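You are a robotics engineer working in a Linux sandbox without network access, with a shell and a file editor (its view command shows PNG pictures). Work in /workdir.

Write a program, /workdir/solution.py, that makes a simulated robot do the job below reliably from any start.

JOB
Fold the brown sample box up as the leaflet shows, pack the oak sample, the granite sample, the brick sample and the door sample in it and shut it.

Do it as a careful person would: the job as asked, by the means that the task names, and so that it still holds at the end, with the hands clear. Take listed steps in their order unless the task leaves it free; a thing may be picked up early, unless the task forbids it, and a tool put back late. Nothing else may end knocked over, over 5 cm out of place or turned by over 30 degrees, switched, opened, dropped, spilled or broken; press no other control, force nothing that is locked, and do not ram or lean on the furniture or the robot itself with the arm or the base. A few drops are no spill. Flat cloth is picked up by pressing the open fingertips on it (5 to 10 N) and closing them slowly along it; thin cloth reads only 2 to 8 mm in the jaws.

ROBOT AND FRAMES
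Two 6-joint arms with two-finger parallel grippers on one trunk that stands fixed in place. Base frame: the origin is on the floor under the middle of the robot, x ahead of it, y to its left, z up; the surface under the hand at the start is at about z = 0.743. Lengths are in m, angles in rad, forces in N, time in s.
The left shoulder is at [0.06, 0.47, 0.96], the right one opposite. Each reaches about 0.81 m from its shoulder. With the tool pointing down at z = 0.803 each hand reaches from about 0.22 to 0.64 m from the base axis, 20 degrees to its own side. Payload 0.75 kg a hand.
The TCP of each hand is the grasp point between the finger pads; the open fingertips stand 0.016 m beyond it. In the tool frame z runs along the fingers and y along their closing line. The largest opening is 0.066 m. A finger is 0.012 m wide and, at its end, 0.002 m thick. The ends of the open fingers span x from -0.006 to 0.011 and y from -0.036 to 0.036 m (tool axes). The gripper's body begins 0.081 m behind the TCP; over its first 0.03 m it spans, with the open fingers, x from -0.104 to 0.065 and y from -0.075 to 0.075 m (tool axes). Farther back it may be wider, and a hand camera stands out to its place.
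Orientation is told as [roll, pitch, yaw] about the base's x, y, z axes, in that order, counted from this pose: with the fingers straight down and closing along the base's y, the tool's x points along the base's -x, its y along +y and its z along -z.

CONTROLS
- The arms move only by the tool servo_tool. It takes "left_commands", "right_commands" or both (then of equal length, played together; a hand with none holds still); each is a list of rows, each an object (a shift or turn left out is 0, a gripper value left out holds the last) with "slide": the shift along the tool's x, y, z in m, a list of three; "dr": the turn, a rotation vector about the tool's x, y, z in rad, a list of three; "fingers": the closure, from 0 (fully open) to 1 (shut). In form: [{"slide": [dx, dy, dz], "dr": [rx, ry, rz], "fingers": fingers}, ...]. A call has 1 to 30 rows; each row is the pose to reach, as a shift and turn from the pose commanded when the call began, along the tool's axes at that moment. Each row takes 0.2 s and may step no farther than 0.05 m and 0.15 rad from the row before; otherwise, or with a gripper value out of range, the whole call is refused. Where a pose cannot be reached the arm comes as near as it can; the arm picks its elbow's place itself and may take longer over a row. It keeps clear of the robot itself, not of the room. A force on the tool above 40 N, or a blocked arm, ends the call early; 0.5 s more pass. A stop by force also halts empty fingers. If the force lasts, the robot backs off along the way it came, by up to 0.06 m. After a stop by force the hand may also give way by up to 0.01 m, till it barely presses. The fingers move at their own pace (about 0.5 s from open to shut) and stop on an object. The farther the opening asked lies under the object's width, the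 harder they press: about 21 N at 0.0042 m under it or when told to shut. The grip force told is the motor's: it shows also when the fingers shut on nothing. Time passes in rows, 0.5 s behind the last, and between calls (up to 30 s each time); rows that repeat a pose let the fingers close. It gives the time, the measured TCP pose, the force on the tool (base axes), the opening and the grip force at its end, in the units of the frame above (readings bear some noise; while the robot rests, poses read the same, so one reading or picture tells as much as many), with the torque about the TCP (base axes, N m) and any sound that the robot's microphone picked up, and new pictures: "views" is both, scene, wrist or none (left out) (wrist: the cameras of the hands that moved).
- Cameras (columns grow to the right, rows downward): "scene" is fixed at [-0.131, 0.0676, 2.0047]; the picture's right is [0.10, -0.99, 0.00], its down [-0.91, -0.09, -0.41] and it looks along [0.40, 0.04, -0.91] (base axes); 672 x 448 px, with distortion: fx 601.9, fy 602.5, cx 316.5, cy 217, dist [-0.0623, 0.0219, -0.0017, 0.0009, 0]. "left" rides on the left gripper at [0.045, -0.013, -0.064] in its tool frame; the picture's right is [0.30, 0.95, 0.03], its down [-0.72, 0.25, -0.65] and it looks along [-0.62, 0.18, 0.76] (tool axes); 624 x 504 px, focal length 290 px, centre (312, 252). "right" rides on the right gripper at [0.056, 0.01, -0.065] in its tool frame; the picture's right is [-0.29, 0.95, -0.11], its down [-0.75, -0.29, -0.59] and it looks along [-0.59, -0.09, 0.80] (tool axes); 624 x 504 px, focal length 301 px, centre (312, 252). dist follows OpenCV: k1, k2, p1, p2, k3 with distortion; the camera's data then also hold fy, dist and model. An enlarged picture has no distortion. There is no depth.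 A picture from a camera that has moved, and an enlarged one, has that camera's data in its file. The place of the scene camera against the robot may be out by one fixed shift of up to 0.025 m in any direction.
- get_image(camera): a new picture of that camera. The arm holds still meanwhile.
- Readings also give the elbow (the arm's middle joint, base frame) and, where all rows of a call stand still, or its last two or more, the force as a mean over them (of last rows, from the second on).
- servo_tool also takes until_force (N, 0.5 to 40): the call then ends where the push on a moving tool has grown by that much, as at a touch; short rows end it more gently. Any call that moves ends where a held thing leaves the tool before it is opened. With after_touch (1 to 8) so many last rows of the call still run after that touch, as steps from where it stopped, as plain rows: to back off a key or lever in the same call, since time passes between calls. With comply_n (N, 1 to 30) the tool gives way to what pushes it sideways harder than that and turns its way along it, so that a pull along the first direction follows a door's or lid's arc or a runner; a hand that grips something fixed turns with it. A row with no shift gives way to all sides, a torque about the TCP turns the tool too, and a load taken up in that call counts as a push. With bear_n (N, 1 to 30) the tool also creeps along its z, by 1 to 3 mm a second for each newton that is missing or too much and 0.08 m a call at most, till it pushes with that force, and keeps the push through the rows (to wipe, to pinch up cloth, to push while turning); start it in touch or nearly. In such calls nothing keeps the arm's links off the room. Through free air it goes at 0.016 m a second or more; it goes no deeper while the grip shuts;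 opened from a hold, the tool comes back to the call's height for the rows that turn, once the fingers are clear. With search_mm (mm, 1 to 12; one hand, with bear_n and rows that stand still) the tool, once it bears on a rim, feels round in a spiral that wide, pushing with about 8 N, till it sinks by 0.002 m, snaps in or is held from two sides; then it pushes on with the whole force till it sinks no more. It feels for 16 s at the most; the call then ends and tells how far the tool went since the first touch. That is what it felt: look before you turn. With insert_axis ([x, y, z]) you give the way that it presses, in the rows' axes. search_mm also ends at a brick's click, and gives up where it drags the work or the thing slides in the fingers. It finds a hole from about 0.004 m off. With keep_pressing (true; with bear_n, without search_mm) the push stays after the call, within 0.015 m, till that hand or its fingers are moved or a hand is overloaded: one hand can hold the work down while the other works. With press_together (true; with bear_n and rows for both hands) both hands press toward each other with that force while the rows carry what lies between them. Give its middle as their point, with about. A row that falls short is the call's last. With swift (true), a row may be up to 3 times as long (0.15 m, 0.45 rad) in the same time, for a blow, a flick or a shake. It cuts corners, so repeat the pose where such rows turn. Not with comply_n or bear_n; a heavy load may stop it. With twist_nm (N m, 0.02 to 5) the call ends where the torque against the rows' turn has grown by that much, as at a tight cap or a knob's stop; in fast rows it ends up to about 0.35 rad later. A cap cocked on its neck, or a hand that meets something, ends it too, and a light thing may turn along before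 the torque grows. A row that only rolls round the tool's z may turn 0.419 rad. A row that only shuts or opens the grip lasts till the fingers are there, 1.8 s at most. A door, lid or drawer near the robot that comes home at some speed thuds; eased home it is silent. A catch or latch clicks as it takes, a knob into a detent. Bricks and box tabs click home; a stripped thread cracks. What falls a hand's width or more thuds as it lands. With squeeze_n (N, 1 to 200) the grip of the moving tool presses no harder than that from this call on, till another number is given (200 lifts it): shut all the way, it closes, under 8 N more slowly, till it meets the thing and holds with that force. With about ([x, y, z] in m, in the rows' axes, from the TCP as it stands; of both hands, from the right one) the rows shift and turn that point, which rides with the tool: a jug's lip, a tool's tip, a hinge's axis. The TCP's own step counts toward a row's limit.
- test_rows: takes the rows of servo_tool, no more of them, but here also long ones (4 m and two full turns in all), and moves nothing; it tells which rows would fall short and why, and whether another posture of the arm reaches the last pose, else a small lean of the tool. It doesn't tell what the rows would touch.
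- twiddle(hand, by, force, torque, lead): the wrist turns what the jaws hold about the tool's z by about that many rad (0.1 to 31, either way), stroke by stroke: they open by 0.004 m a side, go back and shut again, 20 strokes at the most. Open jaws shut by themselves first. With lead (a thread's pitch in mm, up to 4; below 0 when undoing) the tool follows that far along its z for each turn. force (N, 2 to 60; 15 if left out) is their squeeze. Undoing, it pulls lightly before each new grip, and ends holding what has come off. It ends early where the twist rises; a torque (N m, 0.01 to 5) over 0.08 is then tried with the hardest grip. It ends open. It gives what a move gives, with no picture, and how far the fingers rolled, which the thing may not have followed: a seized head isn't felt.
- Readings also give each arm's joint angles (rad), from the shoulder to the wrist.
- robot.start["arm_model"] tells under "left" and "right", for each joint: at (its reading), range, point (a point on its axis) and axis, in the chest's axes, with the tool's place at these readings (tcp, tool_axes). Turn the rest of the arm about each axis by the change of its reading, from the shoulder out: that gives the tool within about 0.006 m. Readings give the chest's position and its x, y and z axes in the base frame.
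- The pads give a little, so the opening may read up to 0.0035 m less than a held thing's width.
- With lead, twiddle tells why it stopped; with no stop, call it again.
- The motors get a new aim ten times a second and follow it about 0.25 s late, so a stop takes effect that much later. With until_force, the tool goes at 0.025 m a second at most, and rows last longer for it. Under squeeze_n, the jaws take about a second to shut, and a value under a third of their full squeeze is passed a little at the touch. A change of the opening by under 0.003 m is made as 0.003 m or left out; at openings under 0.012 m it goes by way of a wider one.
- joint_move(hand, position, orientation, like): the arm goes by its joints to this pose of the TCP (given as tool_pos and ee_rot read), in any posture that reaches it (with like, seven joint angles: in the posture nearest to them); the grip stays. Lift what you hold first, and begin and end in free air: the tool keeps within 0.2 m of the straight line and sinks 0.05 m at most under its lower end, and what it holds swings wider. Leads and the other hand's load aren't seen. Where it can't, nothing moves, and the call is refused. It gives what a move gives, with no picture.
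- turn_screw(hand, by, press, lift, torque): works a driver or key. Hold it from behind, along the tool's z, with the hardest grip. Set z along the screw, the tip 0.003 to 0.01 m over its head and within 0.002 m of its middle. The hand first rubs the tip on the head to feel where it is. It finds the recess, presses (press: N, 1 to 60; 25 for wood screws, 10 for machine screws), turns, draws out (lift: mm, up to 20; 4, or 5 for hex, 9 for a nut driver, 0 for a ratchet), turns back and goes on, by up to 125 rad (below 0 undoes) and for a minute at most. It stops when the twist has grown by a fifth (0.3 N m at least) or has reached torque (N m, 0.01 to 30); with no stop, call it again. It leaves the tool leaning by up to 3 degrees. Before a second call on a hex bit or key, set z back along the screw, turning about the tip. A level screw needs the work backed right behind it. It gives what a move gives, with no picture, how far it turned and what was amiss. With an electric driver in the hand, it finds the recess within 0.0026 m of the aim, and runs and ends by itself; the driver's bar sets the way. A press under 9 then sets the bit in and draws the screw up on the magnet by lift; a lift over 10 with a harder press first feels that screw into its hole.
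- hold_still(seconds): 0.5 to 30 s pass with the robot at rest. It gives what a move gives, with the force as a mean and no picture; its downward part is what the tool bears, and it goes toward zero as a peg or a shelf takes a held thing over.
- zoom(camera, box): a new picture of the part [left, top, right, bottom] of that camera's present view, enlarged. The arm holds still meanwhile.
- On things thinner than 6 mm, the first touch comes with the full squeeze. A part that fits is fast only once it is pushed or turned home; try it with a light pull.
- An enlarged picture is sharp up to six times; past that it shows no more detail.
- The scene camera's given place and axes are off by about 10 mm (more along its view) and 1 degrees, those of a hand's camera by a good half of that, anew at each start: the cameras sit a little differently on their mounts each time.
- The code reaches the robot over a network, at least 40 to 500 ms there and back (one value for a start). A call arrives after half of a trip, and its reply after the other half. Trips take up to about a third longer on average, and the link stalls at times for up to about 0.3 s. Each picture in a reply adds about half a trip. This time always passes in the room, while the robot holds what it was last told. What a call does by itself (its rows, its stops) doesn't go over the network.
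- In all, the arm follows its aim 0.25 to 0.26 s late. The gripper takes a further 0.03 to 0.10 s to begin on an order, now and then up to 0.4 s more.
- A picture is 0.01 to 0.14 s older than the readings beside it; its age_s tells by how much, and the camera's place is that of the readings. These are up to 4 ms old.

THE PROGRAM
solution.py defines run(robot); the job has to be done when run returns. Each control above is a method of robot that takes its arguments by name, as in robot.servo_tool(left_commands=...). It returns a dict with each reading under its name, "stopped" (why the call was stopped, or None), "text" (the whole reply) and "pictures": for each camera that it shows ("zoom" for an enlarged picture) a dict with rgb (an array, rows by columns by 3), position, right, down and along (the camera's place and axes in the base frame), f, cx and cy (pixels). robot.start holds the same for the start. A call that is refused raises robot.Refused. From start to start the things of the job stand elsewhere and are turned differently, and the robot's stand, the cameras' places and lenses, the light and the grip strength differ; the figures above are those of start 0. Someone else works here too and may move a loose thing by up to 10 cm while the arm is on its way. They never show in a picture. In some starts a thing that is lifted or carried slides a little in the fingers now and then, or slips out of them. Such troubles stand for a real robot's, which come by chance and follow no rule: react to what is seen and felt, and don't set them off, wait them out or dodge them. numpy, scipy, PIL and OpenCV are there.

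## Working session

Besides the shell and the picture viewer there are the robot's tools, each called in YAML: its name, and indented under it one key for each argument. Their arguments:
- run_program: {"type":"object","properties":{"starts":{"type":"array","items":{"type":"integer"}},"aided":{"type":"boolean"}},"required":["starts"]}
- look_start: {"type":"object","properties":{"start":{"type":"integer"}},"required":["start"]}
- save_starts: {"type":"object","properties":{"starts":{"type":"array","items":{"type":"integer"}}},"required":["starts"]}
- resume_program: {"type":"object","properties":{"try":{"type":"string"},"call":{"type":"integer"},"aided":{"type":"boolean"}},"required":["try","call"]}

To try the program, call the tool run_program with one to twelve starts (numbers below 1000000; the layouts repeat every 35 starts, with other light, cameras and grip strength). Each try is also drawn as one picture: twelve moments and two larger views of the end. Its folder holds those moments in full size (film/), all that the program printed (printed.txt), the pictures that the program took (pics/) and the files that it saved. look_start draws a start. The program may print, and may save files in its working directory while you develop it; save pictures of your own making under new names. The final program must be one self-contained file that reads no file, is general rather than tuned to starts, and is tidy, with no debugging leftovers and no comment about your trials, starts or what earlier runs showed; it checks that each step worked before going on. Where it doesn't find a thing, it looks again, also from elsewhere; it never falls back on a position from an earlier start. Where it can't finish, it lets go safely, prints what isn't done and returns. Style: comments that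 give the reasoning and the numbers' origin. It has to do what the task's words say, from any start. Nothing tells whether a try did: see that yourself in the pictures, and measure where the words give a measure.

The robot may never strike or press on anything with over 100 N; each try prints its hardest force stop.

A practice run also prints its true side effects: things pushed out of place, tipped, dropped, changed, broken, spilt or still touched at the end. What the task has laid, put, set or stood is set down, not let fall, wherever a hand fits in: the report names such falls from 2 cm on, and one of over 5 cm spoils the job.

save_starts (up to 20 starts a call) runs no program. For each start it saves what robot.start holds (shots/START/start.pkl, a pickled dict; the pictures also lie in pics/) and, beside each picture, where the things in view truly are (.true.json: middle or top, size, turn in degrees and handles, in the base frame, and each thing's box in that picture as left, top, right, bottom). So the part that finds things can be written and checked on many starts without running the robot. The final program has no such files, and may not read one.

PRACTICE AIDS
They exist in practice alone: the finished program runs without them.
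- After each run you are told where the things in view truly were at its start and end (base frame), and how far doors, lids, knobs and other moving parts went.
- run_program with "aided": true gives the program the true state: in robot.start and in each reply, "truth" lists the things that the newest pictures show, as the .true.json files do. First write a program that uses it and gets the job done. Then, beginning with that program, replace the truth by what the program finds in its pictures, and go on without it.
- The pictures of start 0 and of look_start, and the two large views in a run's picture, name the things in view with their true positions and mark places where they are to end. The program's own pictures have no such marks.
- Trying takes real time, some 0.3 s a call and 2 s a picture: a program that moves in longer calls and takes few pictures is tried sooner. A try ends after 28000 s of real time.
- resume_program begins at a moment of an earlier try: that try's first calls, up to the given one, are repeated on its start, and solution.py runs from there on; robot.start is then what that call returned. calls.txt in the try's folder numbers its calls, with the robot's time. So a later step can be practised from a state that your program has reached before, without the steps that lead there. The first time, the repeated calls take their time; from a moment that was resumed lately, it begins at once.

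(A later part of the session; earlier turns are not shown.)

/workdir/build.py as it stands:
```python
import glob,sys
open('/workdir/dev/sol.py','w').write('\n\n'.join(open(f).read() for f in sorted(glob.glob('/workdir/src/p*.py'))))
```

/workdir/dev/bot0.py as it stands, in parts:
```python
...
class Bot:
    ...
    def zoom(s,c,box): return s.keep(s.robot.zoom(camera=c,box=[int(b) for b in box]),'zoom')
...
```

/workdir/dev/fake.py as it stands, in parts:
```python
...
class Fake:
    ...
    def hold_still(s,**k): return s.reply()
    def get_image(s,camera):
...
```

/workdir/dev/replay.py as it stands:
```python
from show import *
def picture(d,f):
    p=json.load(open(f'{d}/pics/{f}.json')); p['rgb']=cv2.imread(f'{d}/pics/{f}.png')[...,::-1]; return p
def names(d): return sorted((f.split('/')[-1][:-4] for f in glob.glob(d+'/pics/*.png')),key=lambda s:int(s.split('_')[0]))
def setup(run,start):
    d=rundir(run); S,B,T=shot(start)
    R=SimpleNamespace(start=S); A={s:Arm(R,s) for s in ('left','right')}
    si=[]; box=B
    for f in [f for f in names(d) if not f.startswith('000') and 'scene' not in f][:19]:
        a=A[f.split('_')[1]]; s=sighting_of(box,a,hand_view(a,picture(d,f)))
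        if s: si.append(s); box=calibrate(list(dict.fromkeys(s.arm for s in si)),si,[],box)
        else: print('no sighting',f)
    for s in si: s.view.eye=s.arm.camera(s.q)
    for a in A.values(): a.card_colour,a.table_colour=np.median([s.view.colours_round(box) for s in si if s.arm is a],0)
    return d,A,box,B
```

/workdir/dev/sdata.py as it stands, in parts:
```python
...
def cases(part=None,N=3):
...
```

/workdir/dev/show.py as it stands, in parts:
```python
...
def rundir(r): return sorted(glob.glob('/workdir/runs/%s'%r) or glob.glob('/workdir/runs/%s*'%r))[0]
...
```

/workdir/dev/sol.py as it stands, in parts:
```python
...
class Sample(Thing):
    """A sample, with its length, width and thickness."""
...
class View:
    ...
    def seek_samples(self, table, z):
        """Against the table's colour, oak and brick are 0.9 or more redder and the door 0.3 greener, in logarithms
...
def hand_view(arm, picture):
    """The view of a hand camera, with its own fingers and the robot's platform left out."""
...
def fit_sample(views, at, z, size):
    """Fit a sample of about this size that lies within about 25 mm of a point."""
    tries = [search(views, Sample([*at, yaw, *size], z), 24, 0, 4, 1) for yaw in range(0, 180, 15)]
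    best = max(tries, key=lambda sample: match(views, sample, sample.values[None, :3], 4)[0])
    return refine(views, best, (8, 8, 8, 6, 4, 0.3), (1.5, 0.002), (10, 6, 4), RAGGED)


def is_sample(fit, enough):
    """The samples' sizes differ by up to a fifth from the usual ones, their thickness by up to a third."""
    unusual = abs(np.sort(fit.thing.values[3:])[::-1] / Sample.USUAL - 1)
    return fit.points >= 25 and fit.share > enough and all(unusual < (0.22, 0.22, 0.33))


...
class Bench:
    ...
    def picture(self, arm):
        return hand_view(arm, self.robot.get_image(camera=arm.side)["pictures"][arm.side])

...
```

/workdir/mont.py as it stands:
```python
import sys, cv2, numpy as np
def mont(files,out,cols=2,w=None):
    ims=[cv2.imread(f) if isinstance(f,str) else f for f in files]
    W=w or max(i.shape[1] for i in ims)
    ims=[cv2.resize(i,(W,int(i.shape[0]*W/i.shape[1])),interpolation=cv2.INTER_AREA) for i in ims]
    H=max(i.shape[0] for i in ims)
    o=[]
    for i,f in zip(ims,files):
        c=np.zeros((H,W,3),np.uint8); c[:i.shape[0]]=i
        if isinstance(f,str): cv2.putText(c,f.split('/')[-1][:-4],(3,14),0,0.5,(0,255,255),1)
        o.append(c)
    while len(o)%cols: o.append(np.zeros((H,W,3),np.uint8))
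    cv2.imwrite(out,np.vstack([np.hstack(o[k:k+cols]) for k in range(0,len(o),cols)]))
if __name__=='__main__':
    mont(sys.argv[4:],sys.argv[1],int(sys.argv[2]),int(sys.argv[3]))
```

resume_program:
  try: "088_start160"
  call: 764
  aided: true

```text
start 160: the program ran to its end; ended at 2153 s after 2 calls; force stops 0; side effects: sm brick is still touched; picture: runs/090_start160/film.png
truly, at the start (base frame, m): brown sample box middle [0.416, 0.276, 0.748], turned -6.0 degrees; oak sample middle [0.59, -0.184, 0.758], turned 87.0 degrees; brown sample box inside top [0.416, 0.277, 0.75], turned -6.0 degrees; granite sample middle [0.553, 0.031, 0.757], turned -20.0 degrees; brick sample middle [0.358, -0.065, 0.757], turned -27.0 degrees; door sample middle [0.411, 0.03, 0.756], turned -19.0 degrees; brown sample box inner wall middle [0.399, 0.106, 0.748], turned to -0.0 degrees (shut 90.0, open 0.0); brown sample box wall top middle [0.402, 0.136, 0.748], turned to -0.0 degrees (shut 90.0, open 0.0); brown sample box left front ear middle [0.282, 0.181, 0.748], turned to -0.0 degrees (shut 90.0, open 0.0); brown sample box front wall middle [0.405, 0.167, 0.748], turned to -0.0 degrees (shut 90.0, open 0.0); brown sample box left side middle [0.292, 0.288, 0.748], turned to 0.0 degrees (shut 90.0, open 0.0); brown sample box right front ear middle [0.529, 0.157, 0.748], turned to -0.0 degrees (shut 90.0, open 0.0); brown sample box left back ear middle [0.303, 0.395, 0.748], turned to 0.0 degrees (shut 90.0, open 0.0); brown sample box back wall middle [0.427, 0.385, 0.748], turned to -0.0 degrees (shut 90.0, open 0.0); brown sample box right side middle [0.539, 0.264, 0.748], turned to 0.0 degrees (shut 90.0, open 0.0)
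truly, at the end (base frame, m): brown sample box middle [0.438, 0.244, 0.748], turned -9.0 degrees; oak sample middle [0.59, -0.184, 0.758], turned 87.0 degrees; brown sample box inside top [0.438, 0.245, 0.75], turned -9.0 degrees; granite sample middle [0.553, 0.031, 0.757], turned -20.0 degrees; brick sample middle [0.384, 0.016, 0.768], turned -30.0 degrees; door sample middle [0.409, 0.282, 0.759], turned 172.0 degrees; brown sample box front wall middle [0.426, 0.163, 0.776], turned to 89.5 degrees (shut 90.0, open 0.0); brown sample box wall top middle [0.426, 0.166, 0.804], turned to 81.5 degrees (shut 90.0, open 0.0); brown sample box inner wall middle [0.427, 0.17, 0.777], turned to 97.6 degrees (shut 90.0, open 0.0); brown sample box left side middle [0.342, 0.259, 0.776], turned to 89.3 degrees (shut 90.0, open 0.0); brown sample box right side middle [0.534, 0.229, 0.776], turned to 88.8 degrees (shut 90.0, open 0.0); brown sample box left back ear middle [0.384, 0.334, 0.776], turned to 84.6 degrees (shut 90.0, open 0.0); brown sample box right back ear middle [0.517, 0.312, 0.776], turned to 86.6 degrees (shut 90.0, open 0.0); brown sample box back wall middle [0.454, 0.347, 0.764], turned to 34.0 degrees (shut 90.0, open 0.0); air scrubber switch middle [0.443, -0.359, 0.619], turned to -0.0 degrees (shut 0.0, open 50.0); brown sample box left lid wing middle [0.376, 0.439, 0.841], turned to 91.3 degrees (shut 90.0, open 0.0)
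truly, parts that move: brown sample box inner wall turns from 90 (shut) to 0 (open) degrees: -0 at the start, -0 to 107.7 on the way, 97.6 at the end; brown sample box wall top turns from 90 (shut) to 0 (open) degrees: -0 at the start, -0 to 98.1 on the way, 81.5 at the end; brown sample box left front ear turns from 90 (shut) to 0 (open) degrees: -0 at the start, -21.6 to 139.3 on the way, 89.6 at the end; brown sample box front wall turns from 90 (shut) to 0 (open) degrees: -0 at the start, -0 to 90.6 on the way, 89.5 at the end; brown sample box left side turns from 90 (shut) to 0 (open) degrees: 0 at the start, 0 to 145.5 on the way, 89.3 at the end; brown sample box right front ear turns from 90 (shut) to 0 (open) degrees: -0 at the start, -21.6 to 141.3 on the way, 89.6 at the end; brown sample box left back ear turns from 90 (shut) to 0 (open) degrees: 0 at the start, -21.9 to 149.9 on the way, 84.6 at the end; brown sample box back wall turns from 90 (shut) to 0 (open) degrees: -0 at the start, -2 to 87.3 on the way, 34 at the end
2150.1 [0.3658, -0.0018, 0.7693] [-0.012, 0.002, 2.601] [-1.0, 0.0, 1.7] 0.0 23.7 None
{'name': 'brick sample', 'centre': [0.384, 0.016, 0.768], 'size': [0.064, 0.041, 0.019], 'yaw': -30.0, 'tilt': 88, 'foot_top_z': [0.747, 0.789]}
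2151.2 [0.3658, -0.0018, 0.7693] [-0.012, 0.002, 2.601] [-0.4, -0.1, 2.3] 0.0 22.7 None
{'name': 'brick sample', 'centre': [0.384, 0.016, 0.768], 'size': [0.064, 0.041, 0.019], 'yaw': -30.0, 'tilt': 88, 'foot_top_z': [0.747, 0.789]}
2152.8 [0.3658, -0.0018, 0.7693] [-0.012, 0.002, 2.601] [0.0, -0.7, 2.0] 0.0 22.9 None
{'name': 'brick sample', 'centre': [0.384, 0.016, 0.768], 'size': [0.064, 0.041, 0.019], 'yaw': -30.0, 'tilt': 88, 'foot_top_z': [0.747, 0.789]}
```

resume_program:
  try: "088_start160"
  call: 763
  aided: true

```text
start 160: the program ran to its end; ended at 2152 s after 2 calls; force stops 0; side effects: none; picture: runs/091_start160/film.png
truly, at the start (base frame, m): brown sample box middle [0.416, 0.276, 0.748], turned -6.0 degrees; oak sample middle [0.59, -0.184, 0.758], turned 87.0 degrees; brown sample box inside top [0.416, 0.277, 0.75], turned -6.0 degrees; granite sample middle [0.553, 0.031, 0.757], turned -20.0 degrees; brick sample middle [0.358, -0.065, 0.757], turned -27.0 degrees; door sample middle [0.411, 0.03, 0.756], turned -19.0 degrees; brown sample box inner wall middle [0.399, 0.106, 0.748], turned to -0.0 degrees (shut 90.0, open 0.0); brown sample box wall top middle [0.402, 0.136, 0.748], turned to -0.0 degrees (shut 90.0, open 0.0); brown sample box left front ear middle [0.282, 0.181, 0.748], turned to -0.0 degrees (shut 90.0, open 0.0); brown sample box front wall middle [0.405, 0.167, 0.748], turned to -0.0 degrees (shut 90.0, open 0.0); brown sample box left side middle [0.292, 0.288, 0.748], turned to 0.0 degrees (shut 90.0, open 0.0); brown sample box right front ear middle [0.529, 0.157, 0.748], turned to -0.0 degrees (shut 90.0, open 0.0); brown sample box left back ear middle [0.303, 0.395, 0.748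], turned to 0.0 degrees (shut 90.0, open 0.0); brown sample box back wall middle [0.427, 0.385, 0.748], turned to -0.0 degrees (shut 90.0, open 0.0); brown sample box right side middle [0.539, 0.264, 0.748], turned to 0.0 degrees (shut 90.0, open 0.0)
truly, at the end (base frame, m): brown sample box middle [0.438, 0.244, 0.748], turned -9.0 degrees; oak sample middle [0.59, -0.184, 0.758], turned 87.0 degrees; brown sample box inside top [0.438, 0.245, 0.75], turned -9.0 degrees; granite sample middle [0.553, 0.031, 0.757], turned -20.0 degrees; brick sample middle [0.398, 0.04, 0.757], turned -31.0 degrees; door sample middle [0.409, 0.282, 0.759], turned 172.0 degrees; brown sample box front wall middle [0.426, 0.163, 0.776], turned to 89.5 degrees (shut 90.0, open 0.0); brown sample box wall top middle [0.426, 0.166, 0.804], turned to 81.5 degrees (shut 90.0, open 0.0); brown sample box inner wall middle [0.427, 0.17, 0.777], turned to 97.6 degrees (shut 90.0, open 0.0); brown sample box left side middle [0.342, 0.259, 0.776], turned to 89.3 degrees (shut 90.0, open 0.0); brown sample box right side middle [0.534, 0.229, 0.776], turned to 88.8 degrees (shut 90.0, open 0.0); brown sample box left back ear middle [0.384, 0.334, 0.776], turned to 84.6 degrees (shut 90.0, open 0.0); brown sample box right back ear middle [0.517, 0.312, 0.776], turned to 86.6 degrees (shut 90.0, open 0.0); brown sample box back wall middle [0.454, 0.347, 0.764], turned to 34.0 degrees (shut 90.0, open 0.0); air scrubber switch middle [0.443, -0.359, 0.619], turned to -0.0 degrees (shut 0.0, open 50.0); brown sample box left lid wing middle [0.376, 0.439, 0.841], turned to 91.3 degrees (shut 90.0, open 0.0)
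truly, parts that move: brown sample box inner wall turns from 90 (shut) to 0 (open) degrees: -0 at the start, -0 to 107.7 on the way, 97.6 at the end; brown sample box wall top turns from 90 (shut) to 0 (open) degrees: -0 at the start, -0 to 98.1 on the way, 81.5 at the end; brown sample box left front ear turns from 90 (shut) to 0 (open) degrees: -0 at the start, -21.6 to 139.3 on the way, 89.6 at the end; brown sample box front wall turns from 90 (shut) to 0 (open) degrees: -0 at the start, -0 to 90.6 on the way, 89.5 at the end; brown sample box left side turns from 90 (shut) to 0 (open) degrees: 0 at the start, 0 to 145.5 on the way, 89.3 at the end; brown sample box right front ear turns from 90 (shut) to 0 (open) degrees: -0 at the start, -21.6 to 141.3 on the way, 89.6 at the end; brown sample box left back ear turns from 90 (shut) to 0 (open) degrees: 0 at the start, -21.9 to 149.9 on the way, 84.6 at the end; brown sample box back wall turns from 90 (shut) to 0 (open) degrees: -0 at the start, -2 to 87.3 on the way, 34 at the end
2148.3 [0.3686, -0.0018, 0.7822] [-0.009, 0.011, 2.62] [-4.8, 5.0, 19.6] 0.0659 0.0 None
{'name': 'brick sample', 'centre': [0.398, 0.042, 0.757], 'size': [0.064, 0.041, 0.019], 'yaw': -30.0, 'tilt': 2, 'foot_top_z': [0.747, 0.768]}
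2149.3 [0.3662, -0.0054, 0.7824] [-0.005, 0.017, 2.613] [-3.8, 2.9, 15.0] 0.0659 0.1 None
{'name': 'brick sample', 'centre': [0.397, 0.039, 0.762], 'size': [0.064, 0.041, 0.019], 'yaw': -30.0, 'tilt': 15, 'foot_top_z': [0.747, 0.776]}
2151.3 [0.367, 0.0004, 0.7671] [-0.012, -0.003, 2.602] [0.2, -1.8, 0.8] 0.0 26.0 None
{'name': 'brick sample', 'centre': [0.398, 0.04, 0.757], 'size': [0.064, 0.041, 0.019], 'yaw': -31.0, 'tilt': 0, 'foot_top_z': [0.747, 0.766]}
```

```bash
cd /workdir && cp tmp/sol_088.py solution.py && sed -n 128,173p src/p5_finding.py; grep -n "class Sample" -A22 src/p3_things.py; cat dev/sdata.py; ls dev
```

```text
        return total

    places = grid(range(380, 850, 15), range(-100, 600, 15), range(-45, 46, 5))
    for step in (6, 2, 0):
        score = np.concatenate([agreement(part) for part in np.array_split(places, 10)])
        places = places[score.argmax()] + step * grid(range(-3, 4), range(-3, 4), np.arange(-3, 4) / 3)
    return Leaflet(places[0], z), score.max() / len(points)


RAGGED = 2.2  # By so many pixels the granite's speckles fray its outline.


def fit_sample(views, at, z, size):
    """Fit a sample of about this size that lies within about 25 mm of a point."""
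    tries = [search(views, Sample([*at, yaw, *size], z), 24, 0, 4, 1) for yaw in range(0, 180, 15)]
    best = max(tries, key=lambda sample: match(views, sample, sample.values[None, :3], 4)[0])
    return refine(views, best, (8, 8, 8, 6, 4, 0.3), (1.5, 0.002), (10, 6, 4), RAGGED)


def is_sample(fit, enough):
    """The samples' sizes differ by up to a fifth from the usual ones, their thickness by up to a third."""
    unusual = abs(np.sort(fit.thing.values[3:])[::-1] / Sample.USUAL - 1)
    return fit.points >= 25 and fit.share > enough and all(unusual < (0.22, 0.22, 0.33))


def samples_in(views, z, sizes, enough):
    """The samples within the arms' reach of whose outline the views show a large enough share, the clearest first.
    They are fitted wherever something of a sample's size has bare ground round it."""
    spots = grid(range(180, 760, 8), range(-380, 420, 8), [z + 10])[:, None]
    inside, ring = (np.array([(*polar(radius, a), 0) for a in range(0, 360, 30)]) for radius in (15, 58))
    score, seen = 0, 0.5
    for view in views:
        score += np.minimum(view.value(view.evidence, spots + inside).mean(1),
                            0.3 - view.value(view.evidence, spots + ring).mean(1))
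        seen += view.value(view.clear, spots + inside).mean(1)
    score, fits, found = score / seen, [], []
    while len(fits) < 10 and score.max() > 0.4:
        at = spots[score.argmax(), 0, :2]
        score[norm(spots[:, 0, :2] - at, axis=1) < 45] = 0
        fits.append(max((fit_sample(views, at, z, size) for size in sizes), key=lambda fit: fit.share))
    for fit in sorted(fits, key=lambda fit: -fit.share):
        if is_sample(fit, enough) and all(norm(fit.thing.values[:2] - other.values[:2]) > 35 for other in found):
            found.append(fit.thing)
    return found


104:class Sample(Thing):
105-    """A sample, with its length, width and thickness."""
106-
107-    USUAL = (68.0, 45.0, 20.5)
108-
109-    def solids(self):
110-        return [grid((-0.5, 0.5), (-0.5, 0.5), (0, 1)) * self.values[3:]]
111-
112-
113-class Leaflet(Thing):
114-    """The leaflet; its frame lies in the middle of its foot, with x pointing under it."""
115-
116-    def solids(self):
117-        return [np.array([(x, y, z) for x, z in ((0, 0), (LEAFLET_BACK, LEAFLET_UP))
118-                          for y in (-LEAFLET_HALF, LEAFLET_HALF)])]
from replay import *
def cases(part=None,N=3):
    fs=sorted(glob.glob('tmp/cal/*.pkl'))
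    for f in (fs if part is None else fs[part::2]):
        d,A,box,B=pickle.load(open(f,'rb')); st=int(f.split('start')[1][:-4]); S,_,T=shot(st)
        ns=[n for n in names(d) if not n.startswith('000') and 'scene' not in n]
        # the first right pictures after the right hand's calibration and the left hand's last sightings
        k=next(i for i,n in enumerate(ns) if 'right' in n); k=next(i for i in range(k,len(ns)) if 'left' in ns[i])
        k=next((i for i in range(k,len(ns)) if 'right' in ns[i]),None)
        if k is None: continue
        use=[n for n in ns[k:k+N] if "right" in n]
        M=box.pose@inv(B.pose); sm={}
        for (n,o),s in zip([(n,o) for n,o in T.items() if n.endswith('sample') and 'goal' not in n],samples_of(T,B.z)):
            P=M@s.pose; sm[n.split()[0]]=Sample([*P[:2,3],heading(P[:2,0]),*s.values[3:]],box.z)
        a=A['right']; V=[hand_view(a,picture(d,n)) for n in use]
        for v in V:
            for solid in box.solids(): v.hide(moved(box.pose,widened(solid,4)))
        yield st,a,box,V,sm,T
def feats(v,table,z):
    def disc(mm):
        size = 2 * int(mm * v.lens["f"] / (v.eye[2, 3] - z) / 2) + 1
        return cv2.getStructuringElement(cv2.MORPH_ELLIPSE, (size, size))
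    tint, light = np.log(v.rgb / table), np.log(v.rgb.sum(-1) + 200)
    sp = cv2.morphologyEx(light, cv2.MORPH_CLOSE, disc(6)) - cv2.morphologyEx(light, cv2.MORPH_OPEN, disc(6))
    return (tint@(1,0,-1)).astype(np.float32),(tint@(-.5,1,-.5)).astype(np.float32),sp,disc,tint
__pycache__
bot0.py
bot1.py
box.py
c.py
cmp.py
cmp2.py
d.py
d2.py
dry.py
ends.py
f.py
fake.py
harness.py
kin.py
l.py
leaf.py
m.py
map.py
me.py
pk.py
plan.py
prep.py
prim.py
pry.py
r.py
replay.py
sdata.py
show.py
sol.py
svar.py
syn.py
t.py
tip.py
tipd.py
tray.py
vis0.py
why.py
wrap.py
```

```bash
cd /workdir && nproc && cat > dev/d.py <<'E'
from sdata import *
import sys
U=Sample.USUAL; E=(U[0],U[2],U[1])
part=int(sys.argv[1])
if part==0:
    d,A,box,B=setup('088_start160',160)
    for use in (['841_right','844_right','847_right'],['841_right','844_right','847_right','849_right','851_right','854_right']):
        V=[hand_view(A['right'],picture(d,n)) for n in use]
        for v in V: v.seek_samples(A['right'].table_colour,box.z)
        for size in (U,E):
            f=fit_sample(V,(384,16),box.z,size); print('edge case',len(use),f.thing.values,round(f.share,2),f.points,is_sample(f,.5))
out=[]
for st,a,box,V,sm,T in cases(part):
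    for v in V: v.seek_samples(a.table_colour,box.z)
    for n,s in sm.items():
        try: f,g=(fit_sample(V,s.values[:2],box.z,size) for size in (U,E))
        except ValueError: continue
        out.append((f.share,g.share))
        if g.share>f.share-0.1: print(st,n,'flat',round(f.share,2),f.points,is_sample(f,.5),'edge',round(g.share,2),g.points,g.thing.values[3:],is_sample(g,.5),flush=True)
print(len(out),np.percentile(np.array(out)*100,[0,10,50,90,100],axis=0).T)
E
python3 build.py; (OMP_NUM_THREADS=1 PYTHONPATH=dev:. python3 dev/d.py 0 > tmp/a0.txt 2>&1 & OMP_NUM_THREADS=1 PYTHONPATH=dev:. python3 dev/d.py 1 > tmp/a1.txt 2>&1; wait); cat tmp/a0.txt tmp/a1.txt
```

```text
2
Traceback (most recent call last):
  File "/workdir/dev/d.py", line 1, in <module>
    from sdata import *
  File "/workdir/dev/sdata.py", line 1, in <module>
    from replay import *
  File "/workdir/dev/replay.py", line 1, in <module>
    from show import *
  File "/workdir/dev/show.py", line 2, in <module>
    from sol import *; import pickle, json, glob, time
    ^^^^^^^^^^^^^^^^^
  File "/workdir/dev/sol.py", line 18, in <module>
    import cv2
ModuleNotFoundError: No module named 'cv2'
Traceback (most recent call last):
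  File "/workdir/dev/d.py", line 1, in <module>
    from sdata import *
  File "/workdir/dev/sdata.py", line 1, in <module>
    from replay import *
  File "/workdir/dev/replay.py", line 1, in <module>
    from show import *
  File "/workdir/dev/show.py", line 2, in <module>
    from sol import *; import pickle, json, glob, time
    ^^^^^^^^^^^^^^^^^
  File "/workdir/dev/sol.py", line 18, in <module>
    import cv2
ModuleNotFoundError: No module named 'cv2'
```

```bash
cd /workdir && cat runs/088_start152/printed.txt; cat > dev/d2.py <<'E'
from replay import *
d=rundir('088_start152')
fs=names(d); print(fs[20:])
E
./py dev/d2.py; sed -n 1,135p src/pa_folding.py
```

```text
Setback while trying to fold the near side: the box does not look as it should.
Setback while trying to fold the near side: the box does not look as it should.
Setback while trying to fold the near side: the box does not look as it should.
Setback while trying to fold the near side: the box does not look as it should.
Setback while trying to fold the near side: the box does not look as it should.
Setback while trying to fold the near side: the box does not look as it should.
Gave up, because the box does not look as it should.  Not done: fold the near side, fold the far front ear, fold the near front ear, raise the front wall, lock the inner wall, fold the far back ear, fold the near back ear, fold the back wall, fold the far wing, fold the near wing, fold the tuck, set the tray down, put the tray within reach, pack sample 1 of 4, pack sample 2 of 4, pack sample 3 of 4, pack sample 4 of 4, shut the lid, take the hands away.
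['057_right', '060_right', '062_right', '070_left', '073_left', '095_right', '099_right', '103_right', '108_left', '118_left', '121_left', '124_left', '155_left', '157_left', '161_left', '191_left', '193_left', '195_left', '205_left', '207_left', '209_left', '227_left', '229_left', '232_left', '241_left', '243_left', '246_left', '274_left', '276_left', '278_left', '281_left', '283_left', '285_left', '287_left', '289_left', '292_left', '294_left', '296_left', '298_left', '300_left', '303_left', '305_left', '307_left', '309_left', '311_left', '314_left', '316_left', '318_left', '320_left', '322_left', '324_left']
# ---------------------------------------------------------------------------------------------------------- folding

LEANS = (0, -8, 8, -16, 16, -24, 24)


def joined(stages, count=None):
    """A plan made of a fold's stages, or of the first so many."""
    return lambda box, style: sum(stages(box, style)[:count], [])


def swept(box, name):
    """The box's corners while one of its flaps comes upright."""
    return np.concatenate([box.folded({name: angle}).corners() for angle in (55, 70, 90)])


class Folder(Placer):
    """The ways of folding.  The box weighs next to nothing, so in each the table takes the counter force."""

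    def lean_share(self, style):
        """Which fingertip bears the hand: 1 for the outer one alone, -1 for the inner one."""
        axes, force = self.left.at()[:3, :3], self.left.reading("ft_force")
        torque = 1e3 * self.left.reading("torque") - np.cross(TIP_BEYOND_TCP * axes[:, 2], force)
        return torque @ np.cross(style.flip * axes[:, 1], Z) / max(force[2], 12) / (self.left.opening() / 2)

    def pry_up(self, name):
        """Start a flap that lies flat.  One fingertip stands behind its crease, the other on the table at its
        edge; they squeeze, and as the hand leans over the crease, friction takes the edge along."""
        arm, width, press = self.left, PANELS[name].width, 22
        wide = min(WIDEST, width + 14)
        tilt = -np.degrees(CARD / wide) - 1

        def way(box, style, tilt, opening, grip=None, press=press):
            foot = (width + 4.5 - wide - max(tilt, 0) / 15, CARD / 2)
            return Way(across(box.crease(name), style, foot, 90 + tilt, -opening / 2), grip, press)

        def plan(box, style):
            ways = [way(box, style, t, wide) for t in (tilt, 15, 30, 45)]
            return [Way(raised(ways[0].pose, 25), wide, box=swept(box, name))] + ways

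        style = self.approach(plan, LEANS[:5])
        at = partial(way, self.box, style)
        arm.squeeze = 15
        arm.move(raised(at(tilt, wide).pose, 10), pace=6)
        arm.settle()
        arm.bear([at(tilt, wide, press=3)], -99, 10, pace=4)
        # The outer fingertip lands first.  Lean back till the inner one bears most: then both are down.  It must
        # bear 25 N, or its friction (0.6) cannot hold the squeeze.
        for _ in range(10):
            arm.bear([at(tilt, wide)], 26, 28, pace=4, planted=True)
            share = self.lean_share(style)
            if share > -0.35:
                tilt += 0.8 + 0.6 * min(share, 1)
            elif arm.reading("ft_force")[2] > 23:
                break
        arm.bear([at(tilt, wide - d, width - 3) for d in (1, 3, 4.5, 4.5, 4.5)], 26, 28, per_call=5, planted=True)
        held = arm.opening()
        self.expect({name: 18})
        for tilt in np.r_[tilt + np.arange(1.5, 12, 2), np.linspace(tilt + 15, 44, 7)]:
            arm.bear([at(tilt, held)], *((25, 27) if tilt < 15 else (21, 23)), planted=True)
            if arm.opening() < width - 2:  # A fingertip has slipped.
                break
        if arm.reading("grasp_force") > 4:
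            self.let_creep()
        # The flap is eased back before it is let go, or it would kick the box away.
        arm.follow(sweep(lambda tilt, press: at(tilt, held, None, press), [(tilt, press - 3), (tilt / 2, 6)], 6),
                   planted=True)
        arm.follow([Way(raised(arm.aim(), 3), WIDEST)] * 3 + [Way(raised(arm.aim(), 30))], pace=8)

    def bend(self, name, top):
        """Pull a started flap upright between the closing fingers, and bend it over to the angle top."""
        arm, width = self.left, PANELS[name].width

        def stages(box, style):
            crease, start = box.crease(name), min(box[name], 90)
            depth = min(16, width * sin(start) - 3)
            radius = width - depth

            def wedge(angle, spare):
                # The outer finger lies against the flap's edge, the inner one's tip on its face.  Friction keeps
                # the edge from sliding, so the hand has to rise with it.
                opening = CARD + depth / np.tan(np.radians(angle))
                tip = polar(width, angle, CARD / 2) - (0, depth)
                return Way(across(crease, style, tip, 90, min(opening, WIDEST - spare) / 2), spare and opening + spare)

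            def over(angle, direction, opening, grip, press):
                return Way(across(crease, style, polar(radius, angle, CARD / 2), direction, opening / 2), grip, press)

            # Leaning past 147 degrees, the hand would touch the table.  To go farther it opens and stands up
            # again, and its upper fingertip alone presses the flap down.
            spare, rest = 12 if start < 60 else 28, KEEPS * top + 4
            firm = (top, top, CARD, 0, 4) if top <= 147 else (141, 141, CARD, 0, 4)
            onward = [[firm, (rest, rest, CARD, 0, 0)]] if top <= 147 else [
                [firm, (145, 120, 20, 20, 7), (150, 100, 26, 26, 8), (top, 92, 26, 26, 8)],
                [(top, 92, 26, 26, 8), (140, 100, 26, 26, 5), (120, 110, 20, 20, 2), (rest, rest, 20, 20, 0)]]
            return ([Way(raised(wedge(start, spare).pose, 25), wedge(start, spare).width, box=swept(box, name))],
                    sweep(wedge, [(start, spare)] + [(start, 0)] * 2, 3) + sweep(wedge, [(start, 0), (90, 0)], 20),
                    sweep(over, [(90, 90, CARD, 0, 0), firm]), *(sweep(over, keys) for keys in onward))

        style = self.approach(joined(stages), LEANS)
        _, upright, *onward, back = stages(self.box, style)
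        arm.settle()
        self.expect({name: KEEPS * top})
        arm.squeeze = 22  # Squeezed harder, the flap would be driven into the table like a strut.
        arm.follow(upright, pace=6)
        self.pinch(thickest=8)
        # A side's ears will catch on the flat walls beside them, and stay bent back by some 9 degrees.
        self.box = self.box.folded({ear: -9 for ear in CREASES if PANELS[ear].parent == name})
        for ways in onward:
            arm.follow(ways)
            self.let_creep()
        arm.follow(back)
        arm.let_go(34, 35)

    def turn_ear(self, name, top):
        """Take an ear from above and turn it in.  The right hand rests on the box, which would turn along."""
        def stages(box, style):
            crease, start = box.crease(name), box[name]
            up = np.sign(crease[2, 1])

            def way(angle, above=0, grip=0):
                return Way(crease @ turn(Y, -angle) @ hand_pose((33, up * (11 + above), 0), -up * Y, style.flip * Z),
                           grip, 2 * (grip == 0))

            return ([way(start, 30, 28), way(start, 0, 28)],
                    sweep(way, [[start], [top]], 28), sweep(way, [[top], [KEEPS * top + 3]], 10))

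        arm, style = self.left, self.approach(joined(stages), steadied=True)
        down, round_, back = stages(self.box, style)
        arm.follow(down, pace=8)
        arm.settle(2)
        self.pinch()
        self.expect({name: KEEPS * top})
        arm.follow(round_)
        self.let_creep()
        arm.follow(back)
```

```bash
cd /workdir && cat py; (./py dev/d.py 0 > tmp/a0.txt 2>&1 &) ; cat > dev/d2.py <<'E'
from replay import *
d=rundir('088_start152')
fs=['155_left','191_left','205_left','207_left','227_left','229_left','241_left','243_left','246_left','274_left','276_left','278_left']
mont([f'{d}/pics/{f}.png' for f in fs],'tmp/o.png',4,440)
E
sleep 3; ./py dev/d2.py; sed -n 205,262p runs/088_start152/calls.txt | tr '\n' ';'
```

```text
#!/bin/sh
cd /workdir; python3 build.py; PYTHONPATH=dev:$PYTHONPATH python3 "$@"
205 479.5 s get_image;206 488.9 s servo_tool;207 489.1 s get_image;208 490.5 s servo_tool;209 491.7 s servo_tool;210 492.8 s servo_tool;211 493.9 s servo_tool;212 495.1 s servo_tool;213 496.0 s servo_tool;214 496.9 s servo_tool;215 497.8 s servo_tool;216 498.6 s servo_tool;217 505.1 s servo_tool;218 506.0 s servo_tool;219 507.4 s servo_tool;220 508.2 s servo_tool;221 509.1 s servo_tool;222 510.0 s servo_tool;223 510.9 s servo_tool;224 511.8 s servo_tool;225 512.6 s servo_tool;226 513.5 s servo_tool;227 514.4 s servo_tool;228 515.2 s servo_tool;229 516.2 s servo_tool;230 517.0 s servo_tool;231 519.1 s servo_tool;232 521.4 s servo_tool;233 528.2 s servo_tool;234 528.3 s get_image;235 533.6 s servo_tool;236 533.8 s get_image;237 539.7 s servo_tool;238 539.9 s get_image;239 544.4 s servo_tool;240 544.5 s get_image;241 554.8 s servo_tool;242 554.9 s get_image;243 560.2 s servo_tool;244 560.4 s get_image;245 566.9 s servo_tool;246 567.0 s get_image;247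 571.5 s servo_tool;248 571.6 s get_image;249 582.1 s servo_tool;250 582.2 s get_image;251 587.5 s servo_tool;252 587.6 s get_image;253 593.9 s servo_tool;254 594.1 s get_image;255 598.6 s servo_tool;256 598.7 s get_image;257 609.1 s servo_tool;258 609.3 s get_image;259 614.6 s servo_tool;260 614.8 s get_image;261 621.1 s servo_tool;262 621.2 s get_image;
```

View /workdir/tmp/o.png

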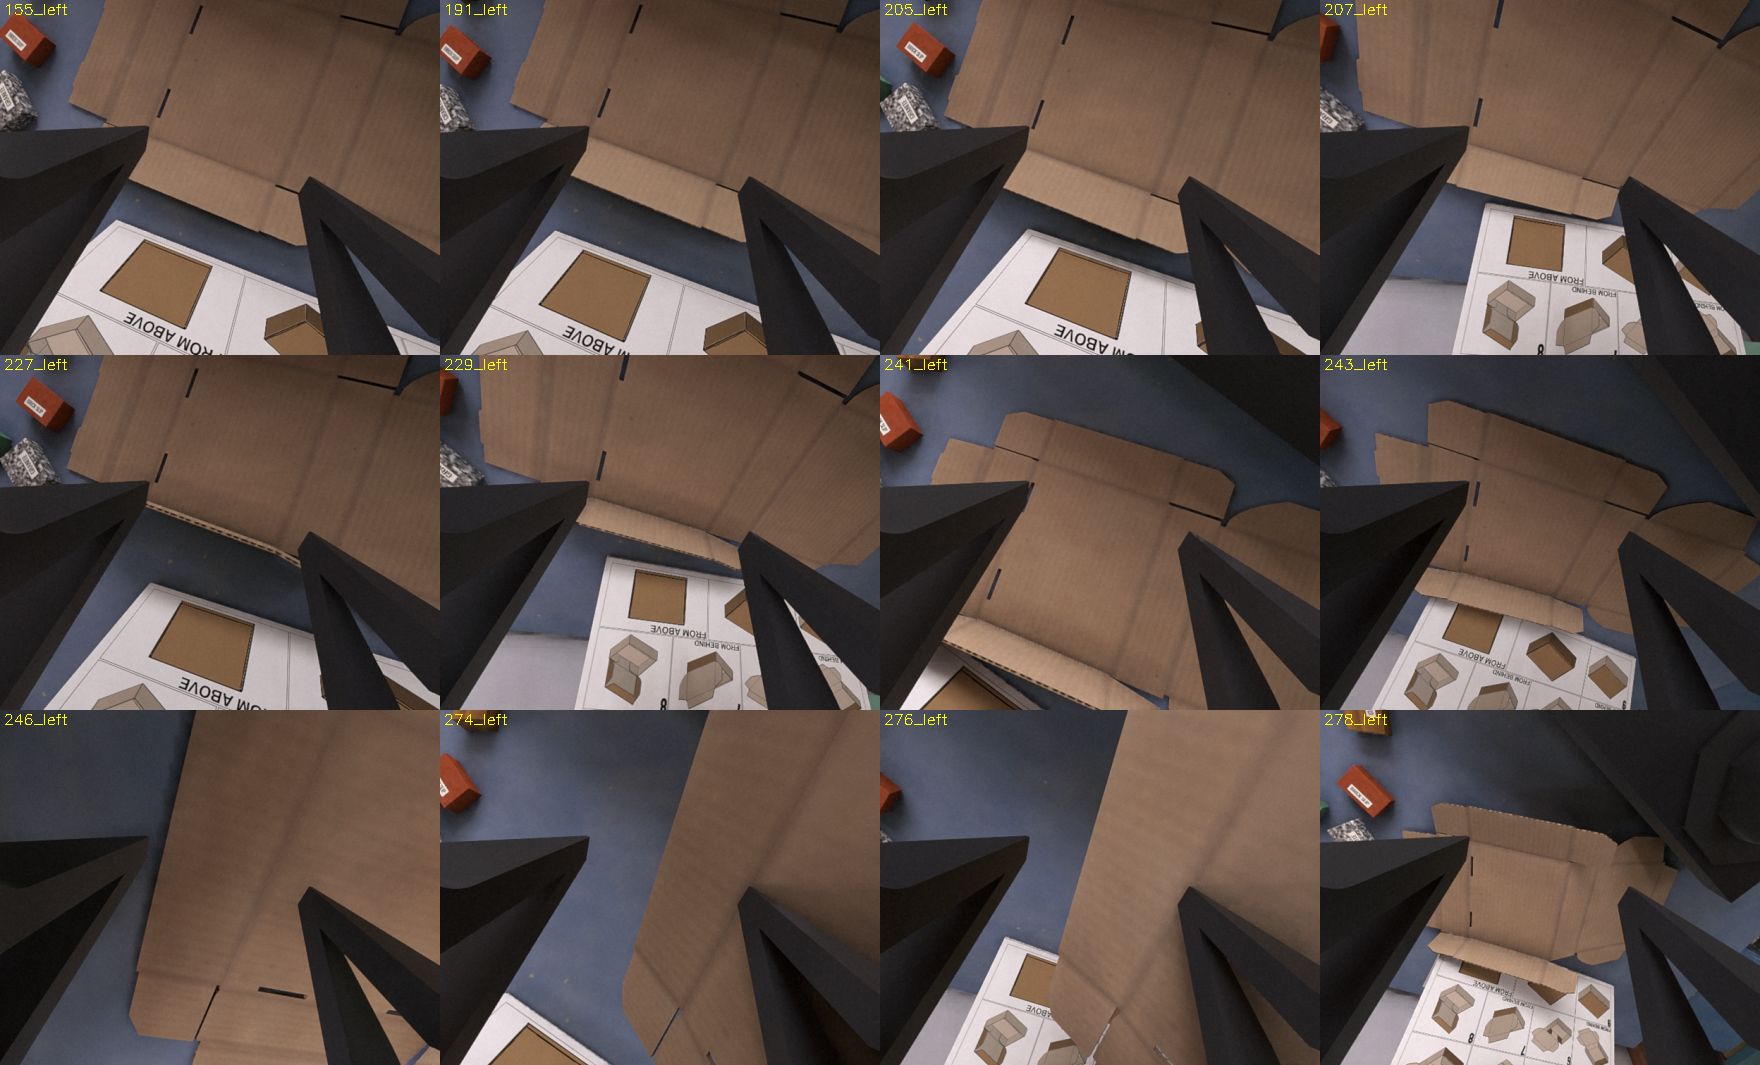

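```bash
cd /workdir && (./py dev/d.py 1 > tmp/a1.txt 2>&1 &) ; cat > solution.py <<'E'
def run(robot):
    def show(r):
        print(r['t'], r['left_tool_pos'], r['left_ee_rot'], r['left_ft_force'], r['left_opening'], r['left_grasp_force'], r.get('stopped'))
        for o in r.get('truth') or []:
            if o['name'] in ('brown sample box', 'brown sample box left side'): print({k: o[k] for k in o if k in ('centre','yaw','tilt','now','pivot')})
    show(robot.start)
    r = robot.get_image(camera='left')
    r = robot.zoom(camera='left', box=[360, 190, 510, 311])
    r = robot.hold_still(seconds=1); show(r)
E
```

```text
(no output)
```

resume_program:
  try: "088_start152"
  call: 230
  aided: true

```text
start 152: the program ran to its end; ended at 519 s after 3 calls; force stops 0; side effects: sample box is still touched; sample box left side is still touched; picture: runs/092_start152/film.png
truly, at the start (base frame, m): brown sample box middle [0.375, 0.388, 0.732], turned 13.0 degrees; oak sample middle [0.322, 0.025, 0.741], turned -145.0 degrees; brown sample box inside top [0.374, 0.389, 0.734], turned 13.0 degrees; granite sample middle [0.509, 0.095, 0.741], turned -120.0 degrees; brick sample middle [0.425, 0.074, 0.74], turned 78.0 degrees; door sample middle [0.504, 0.001, 0.739], turned 82.0 degrees; brown sample box back wall middle [0.349, 0.494, 0.732], turned to -0.0 degrees (shut 90.0, open 0.0); brown sample box right side middle [0.495, 0.417, 0.732], turned to 0.0 degrees (shut 90.0, open 0.0); brown sample box right back ear middle [0.47, 0.521, 0.732], turned to 0.0 degrees (shut 90.0, open 0.0); brown sample box left side middle [0.254, 0.359, 0.732], turned to 0.0 degrees (shut 90.0, open 0.0); brown sample box front wall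 middle [0.4, 0.281, 0.732], turned to -0.0 degrees (shut 90.0, open 0.0); leaflet middle [0.613, 0.527, 0.863], turned -79.0 degrees; brown sample box left back ear middle [0.229, 0.464, 0.732], turned to 0.0 degrees (shut 90.0, open 0.0); brown sample box lid middle [0.325, 0.595, 0.732], turned to 0.0 degrees (shut 90.0, open 0.0); brown sample box wall top middle [0.407, 0.251, 0.732], turned to -0.0 degrees (shut 90.0, open 0.0); brown sample box right front ear middle [0.52, 0.312, 0.732], turned to -0.0 degrees (shut 90.0, open 0.0)
truly, at the end (base frame, m): brown sample box middle [0.403, 0.356, 0.732], turned 23.0 degrees; oak sample middle [0.322, 0.025, 0.741], turned -145.0 degrees; brown sample box inside top [0.402, 0.358, 0.734], turned 23.0 degrees; granite sample middle [0.509, 0.095, 0.741], turned -120.0 degrees; brick sample middle [0.425, 0.074, 0.74], turned 78.0 degrees; door sample middle [0.504, 0.001, 0.739], turned 82.0 degrees; brown sample box left side middle [0.289, 0.309, 0.739], turned to 13.2 degrees (shut 90.0, open 0.0); brown sample box left front ear middle [0.331, 0.21, 0.739], turned to 0.3 degrees (shut 90.0, open 0.0); brown sample box left back ear middle [0.248, 0.408, 0.739], turned to 0.3 degrees (shut 90.0, open 0.0); brown sample box front wall middle [0.445, 0.256, 0.732], turned to 0.0 degrees (shut 90.0, open 0.0); brown sample box back wall middle [0.361, 0.457, 0.732], turned to 0.0 degrees (shut 90.0, open 0.0); brown sample box wall top middle [0.457, 0.227, 0.732], turned to 0.0 degrees (shut 90.0, open 0.0); brown sample box inner wall middle [0.469, 0.199, 0.732], turned to 0.0 degrees (shut 90.0, open 0.0); brown sample box right side middle [0.494, 0.394, 0.76], turned to 86.2 degrees (shut 90.0, open 0.0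); brown sample box left lid wing middle [0.215, 0.512, 0.732], turned to 0.0 degrees (shut 90.0, open 0.0); brown sample box right front ear middle [0.539, 0.297, 0.759], turned to -9.4 degrees (shut 90.0, open 0.0)
truly, parts that move: brown sample box back wall turns from 90 (shut) to 0 (open) degrees: -0 at the start, -0.2 to 0.4 on the way, 0 at the end; brown sample box right side turns from 90 (shut) to 0 (open) degrees: 0 at the start, 0 to 145.7 on the way, 86.2 at the end; brown sample box right back ear turns from 90 (shut) to 0 (open) degrees: 0 at the start, -22.4 to 0 on the way, -9.6 at the end; brown sample box left side turns from 90 (shut) to 0 (open) degrees: 0 at the start, 0 to 43.2 on the way, 13.2 at the end; brown sample box front wall turns from 90 (shut) to 0 (open) degrees: -0 at the start, -0 to 0.4 on the way, 0 at the end; brown sample box left back ear turns from 90 (shut) to 0 (open) degrees: 0 at the start, 0 to 0.4 on the way, 0.3 at the end; brown sample box lid turns from 90 (shut) to 0 (open) degrees: 0 at the start, 0 to 0.1 on the way, -0 at the end; brown sample box wall top turns from 90 (shut) to 0 (open) degrees: -0 at the start, -0 to -0 on the way, 0 at the end
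517.0 [0.3039, 0.3172, 0.7575] [-0.723, 0.115, -1.323] [-5.5, 0.8, 15.3] 0.0499 0.1 None
{'centre': [0.403, 0.356, 0.732], 'yaw': 23.0, 'tilt': 0}
{'centre': [0.289, 0.309, 0.739], 'pivot': [0.314, 0.319, 0.732], 'now': 13.2}
519.2 [0.3039, 0.3175, 0.7575] [-0.726, 0.106, -1.332] [-4.0, 2.5, 15.4] 0.0499 0.0 None
{'centre': [0.403, 0.356, 0.732], 'yaw': 23.0, 'tilt': 0}
{'centre': [0.289, 0.309, 0.739], 'pivot': [0.314, 0.319, 0.732], 'now': 13.2}
```

```bash
cd /workdir && cp tmp/sol_088.py solution.py; ls runs/092_start152/pics/*.png; python3 mont.py tmp/o.png 2 624 $(ls runs/092_start152/pics/*.png | tail -2); cat tmp/a0.txt tmp/a1.txt; cat src/p9_placing.py
```

```text
runs/092_start152/pics/273_left.png
runs/092_start152/pics/274_zoom.png
edge case 3 [390.2  32.  149.3  69.4  45.1  20.5] 0.52 72 True
edge case 3 [385.3  18.6 150.   64.5  17.1  44.9] 0.97 115 True
edge case 6 [390.   31.4 149.4  68.7  42.8  20.5] 0.68 155 True
edge case 6 [385.5  19.  149.8  64.7  16.8  44.8] 0.98 196 True
48 [[ 84.   92.9 100.  100.  100. ]
 [ 38.4  46.9  61.9  73.1  84. ]]
21 oak flat 1.0 102 True edge 0.92 92 [69.5 34.2 45. ] False
23 brick flat 0.97 60 True edge 0.93 52 [62.6 32.1 45. ] False
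31 granite flat 0.85 53 True edge 0.78 46 [58.6 33.9 45. ] False
32 oak flat 1.0 8 False edge 1.0 8 [67.9 20.2 45. ] False
48 [[ 84.8  95.1 100.  100.  100. ]
 [ 35.7  53.9  63.7  81.  100. ]]
# ----------------------------------------------------------------------------------------- getting ready for a step

ON_BOTTOM = [hand_pose((x, 20, CARD)) for x in (60, 0, -60)]


class Placer(Carrier):
    """Putting the box where there is room for a step, and keeping it there."""

    def hover(self, way):
        """Go to the first point of a step, and make sure that the box is still where it was."""
        self.travel(self.left, way.pose, WIDEST)
        view, before = self.picture(self.left), self.box.values[:3].copy()
        view.seek_card(self.left.card_colour)
        if in_place(view, self.box) < 0.5:
            self.look()
            if norm((self.box.values[:3] - before) * (1, 1, 3)) > 5:
                raise Setback("the box has been moved")
            self.travel(self.left, way.pose)
        self.left.squeeze = 200
        self.left.fingers(way.width)

    def let_creep(self):
        self.left.reply = self.robot.hold_still(seconds=CREEP_TIME)

    def pinch(self, thinnest=0.8, thickest=5.0):
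        """Shut the fingers on the card.  A crease that is too stiff for them softens while it is held."""
        self.left.squeeze = 200
        self.left.fingers(0)
        before = thickest + 15
        while thickest < self.left.opening() < before - 0.3:
            before = self.left.opening()
            self.let_creep()
        if not thinnest < self.left.opening() < thickest:
            raise Setback("the fingers have not got hold of the card")

    def handles(self):
        """Hand poses, in the box's frame, that hold it by a standing wall and can be reached where it is.  The
        locked front wall is stiff enough for a hand that leans to reach farther."""
        if self.front_locked:
            walls = [("front wall", -3.5, lean) for lean in (0, -12, 12, -24, 24)]
        else:
            walls = [(side, 0, 0) for side in ("near side", "far side") if self.box[side] > 70]
        holds = [across(self.box.crease(wall), Style(lean, flip), (middle, 33), 89)
                 for (wall, middle, lean), flip in product(walls, (1, -1))]
        leeways = [self.room.leeway(self.left, hold[None]) for hold in holds]
        least = min(max(leeways), -5) if self.front_locked else -5
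        return [inv(self.box.pose) @ hold for hold, leeway in zip(holds, leeways) if leeway >= least]

    def slide_to(self, place):
        """Slide the box over the table: by a wall, or else under the fingertips, which cannot turn it."""
        arm, ends = self.left, lying([self.box.values[:3], place], self.box.z)
        start, goal = ends @ max(self.handles() or ON_BOTTOM,
                                 key=lambda hold: min(self.room.leeway(arm, ends @ hold), 30) - slant(hold))
        if self.handles():
            self.hover(Way(start @ shift(-40 * Z), 46))
            arm.move(start, pace=10)
            self.pinch(thickest=12)
            arm.follow([Way(goal)] * 2, pace=14)
        else:
            # The card creeps behind the fingertips by about an eighth of the way.
            goal = shift((goal - start)[:3, 3] / 8) @ goal
            self.hover(Way(raised(start, 40), WIDEST))
            arm.bear([Way(start, None, 6)] + [Way(start, None, 12)] * 2, 11, 17, per_call=1, pace=6)
            arm.bear([Way(T, None, 12) for T in straight(start, goal, 10, 5)], 11, 17, per_call=4)
        self.box.values[:3] = place
        arm.let_go(max(arm.opening(), 36), 45)

    def rests(self):
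        """Poses, in the box's frame, in which the right hand can rest on its front end, leaning away from it.  On
        the standing front wall that is at a corner, where the tuck does not come down."""
        spots, leans = ((grid((-90, 90), [-74], [59]), (45, 60)) if self.front_locked else
                        (grid((-55, 0, 55), [-186], [CARD + 2]), (30, 44)))
        return np.array([hand_pose(spot, (*polar(sin(lean), toward), -cos(lean)), (*polar(flip, toward + 90), 0))
                         for spot, lean, toward, flip in product(spots, leans, (70, 90, 110), (1, -1))])

    def best_rest(self, rests, poses):
        """The rest that leaves the most leeway while the left hand goes through the poses, and that leeway.  The
        right hand comes and goes at the first and the last of them.  The robot keeps its arms 15 mm apart."""
        def gaps(right, left):
            distances = cdist(balls(self.right, right).reshape(-1, 3), balls(self.left, left).reshape(-1, 3))
            return distances.reshape(len(right), -1).min(1) - 2 * BALL - 15

        leeway = self.room.leeway(self.right, np.stack([raised(rests, 15) @ shift(-90 * Z), rests], 1))
        rests, leeway = (values[leeway >= min(leeway.max(), -7)] for values in (rests, leeway))
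        coming = raised(rests, 15) @ shift(-60 * Z)
        leeway = np.minimum.reduce([leeway, gaps(rests, poses), gaps(coming, poses[[0, -1]])])
        return rests[leeway.argmax()], leeway.max()

    def steady(self, ways):
        arm, (rest, _) = self.right, self.best_rest(self.box.pose @ self.rests(), np.array([way.pose for way in ways]))
        self.travel(arm, raised(rest, 15) @ shift(-90 * Z), 8 if self.front_locked else 20)
        arm.move(raised(rest, 15))
        arm.settle(2)
        arm.move(rest, press=4, pace=5)
        arm.bear([Way(rest, None, 10)] * 3, 9, 14, per_call=1)

    def stop_steadying(self):
        above = raised(self.right.aim(), 8)
        self.right.follow([Way(above), Way(above @ shift(-90 * Z))], pace=12)
        self.park(self.right)

    def choose(self, plan, leans, steadied, left_of, may_slide=True):
        """The best place of the box and the best style for a step, and their leeway."""
        def other_leeway(box, poses):
            leeways = [moved(box, PANELS["bottom"].pieces[0])[:, 1].min() - left_of]
            if not np.allclose(box, self.box.pose):
                leeways.append(self.room.leeway(self.left, (box @ (handles or ON_BOTTOM))[:, None]).max())
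            if steadied:
                leeways.append(self.best_rest(box @ rests, poses)[1])
            return min(leeways)

        handles, rests = self.handles(), self.rests()
        best_of = partial(self.room.choose, self.left, self.box, plan, leans, other_leeway)
        if not may_slide:
            return best_of(np.empty((0, 3)))
        yaws, turns = (range(-48, 49, 8), range(-6, 7, 2)) if handles else (self.box.values[2:3], [0])
        best = best_of(grid(range(290, 531, 15), range(100, 521, 20), yaws))
        return best if best.leeway > -2 else best_of(best.place + grid(range(-24, 25, 4), range(-40, 41, 8), turns))

    def make_room(self, plan, choose, leeway):
        """Lay aside the samples that keep a step from having clearly more than this leeway."""
        samples, self.room.samples = self.room.samples, []
        bare, self.room.samples = choose(), samples
        if bare.leeway > leeway + 3:
            box = self.box.changed(np.r_[bare.place, self.box.values[3:]])
            ways = plan(box, bare.style)
            points = np.concatenate([self.box.corners(), box.corners()]
                                    + [moved(way.pose, HAND_OUTLINE) for way in ways]
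                                    + [way.box for way in ways if way.box is not None])
            needed = hull_of(points[points[:, 2] < box.z + 35])
            self.clear(lambda at: -depth_in(needed, at), 40, 50)

    def approach(self, plan, leans=(0,), steadied=False, left_of=-np.inf):
        """Put the box where there is room for the ways plan(box, style), go to the first and return the style."""
        choose = partial(self.choose, plan, leans, steadied, left_of)
        for slides_left in (3, 2, 1, 0):
            place, style, leeway = choose(slides_left > 0)
            if leeway < -5 and slides_left == 3 and not self.slots:
                self.make_room(plan, choose, leeway)
                place, style, leeway = choose()
            if leeway < -15:  # The margins are used up.
                break
            if norm((place - self.box.values[:3]) * (1, 1, 3)) <= max(0, leeway - 4 * slides_left) / 2:
                self.hover(plan(self.box, style)[0])
                if steadied:
                    self.steady(plan(self.box, style))
                return style
            self.slide_to(place)
            self.look()
        raise Setback("there is no room for this step")
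```

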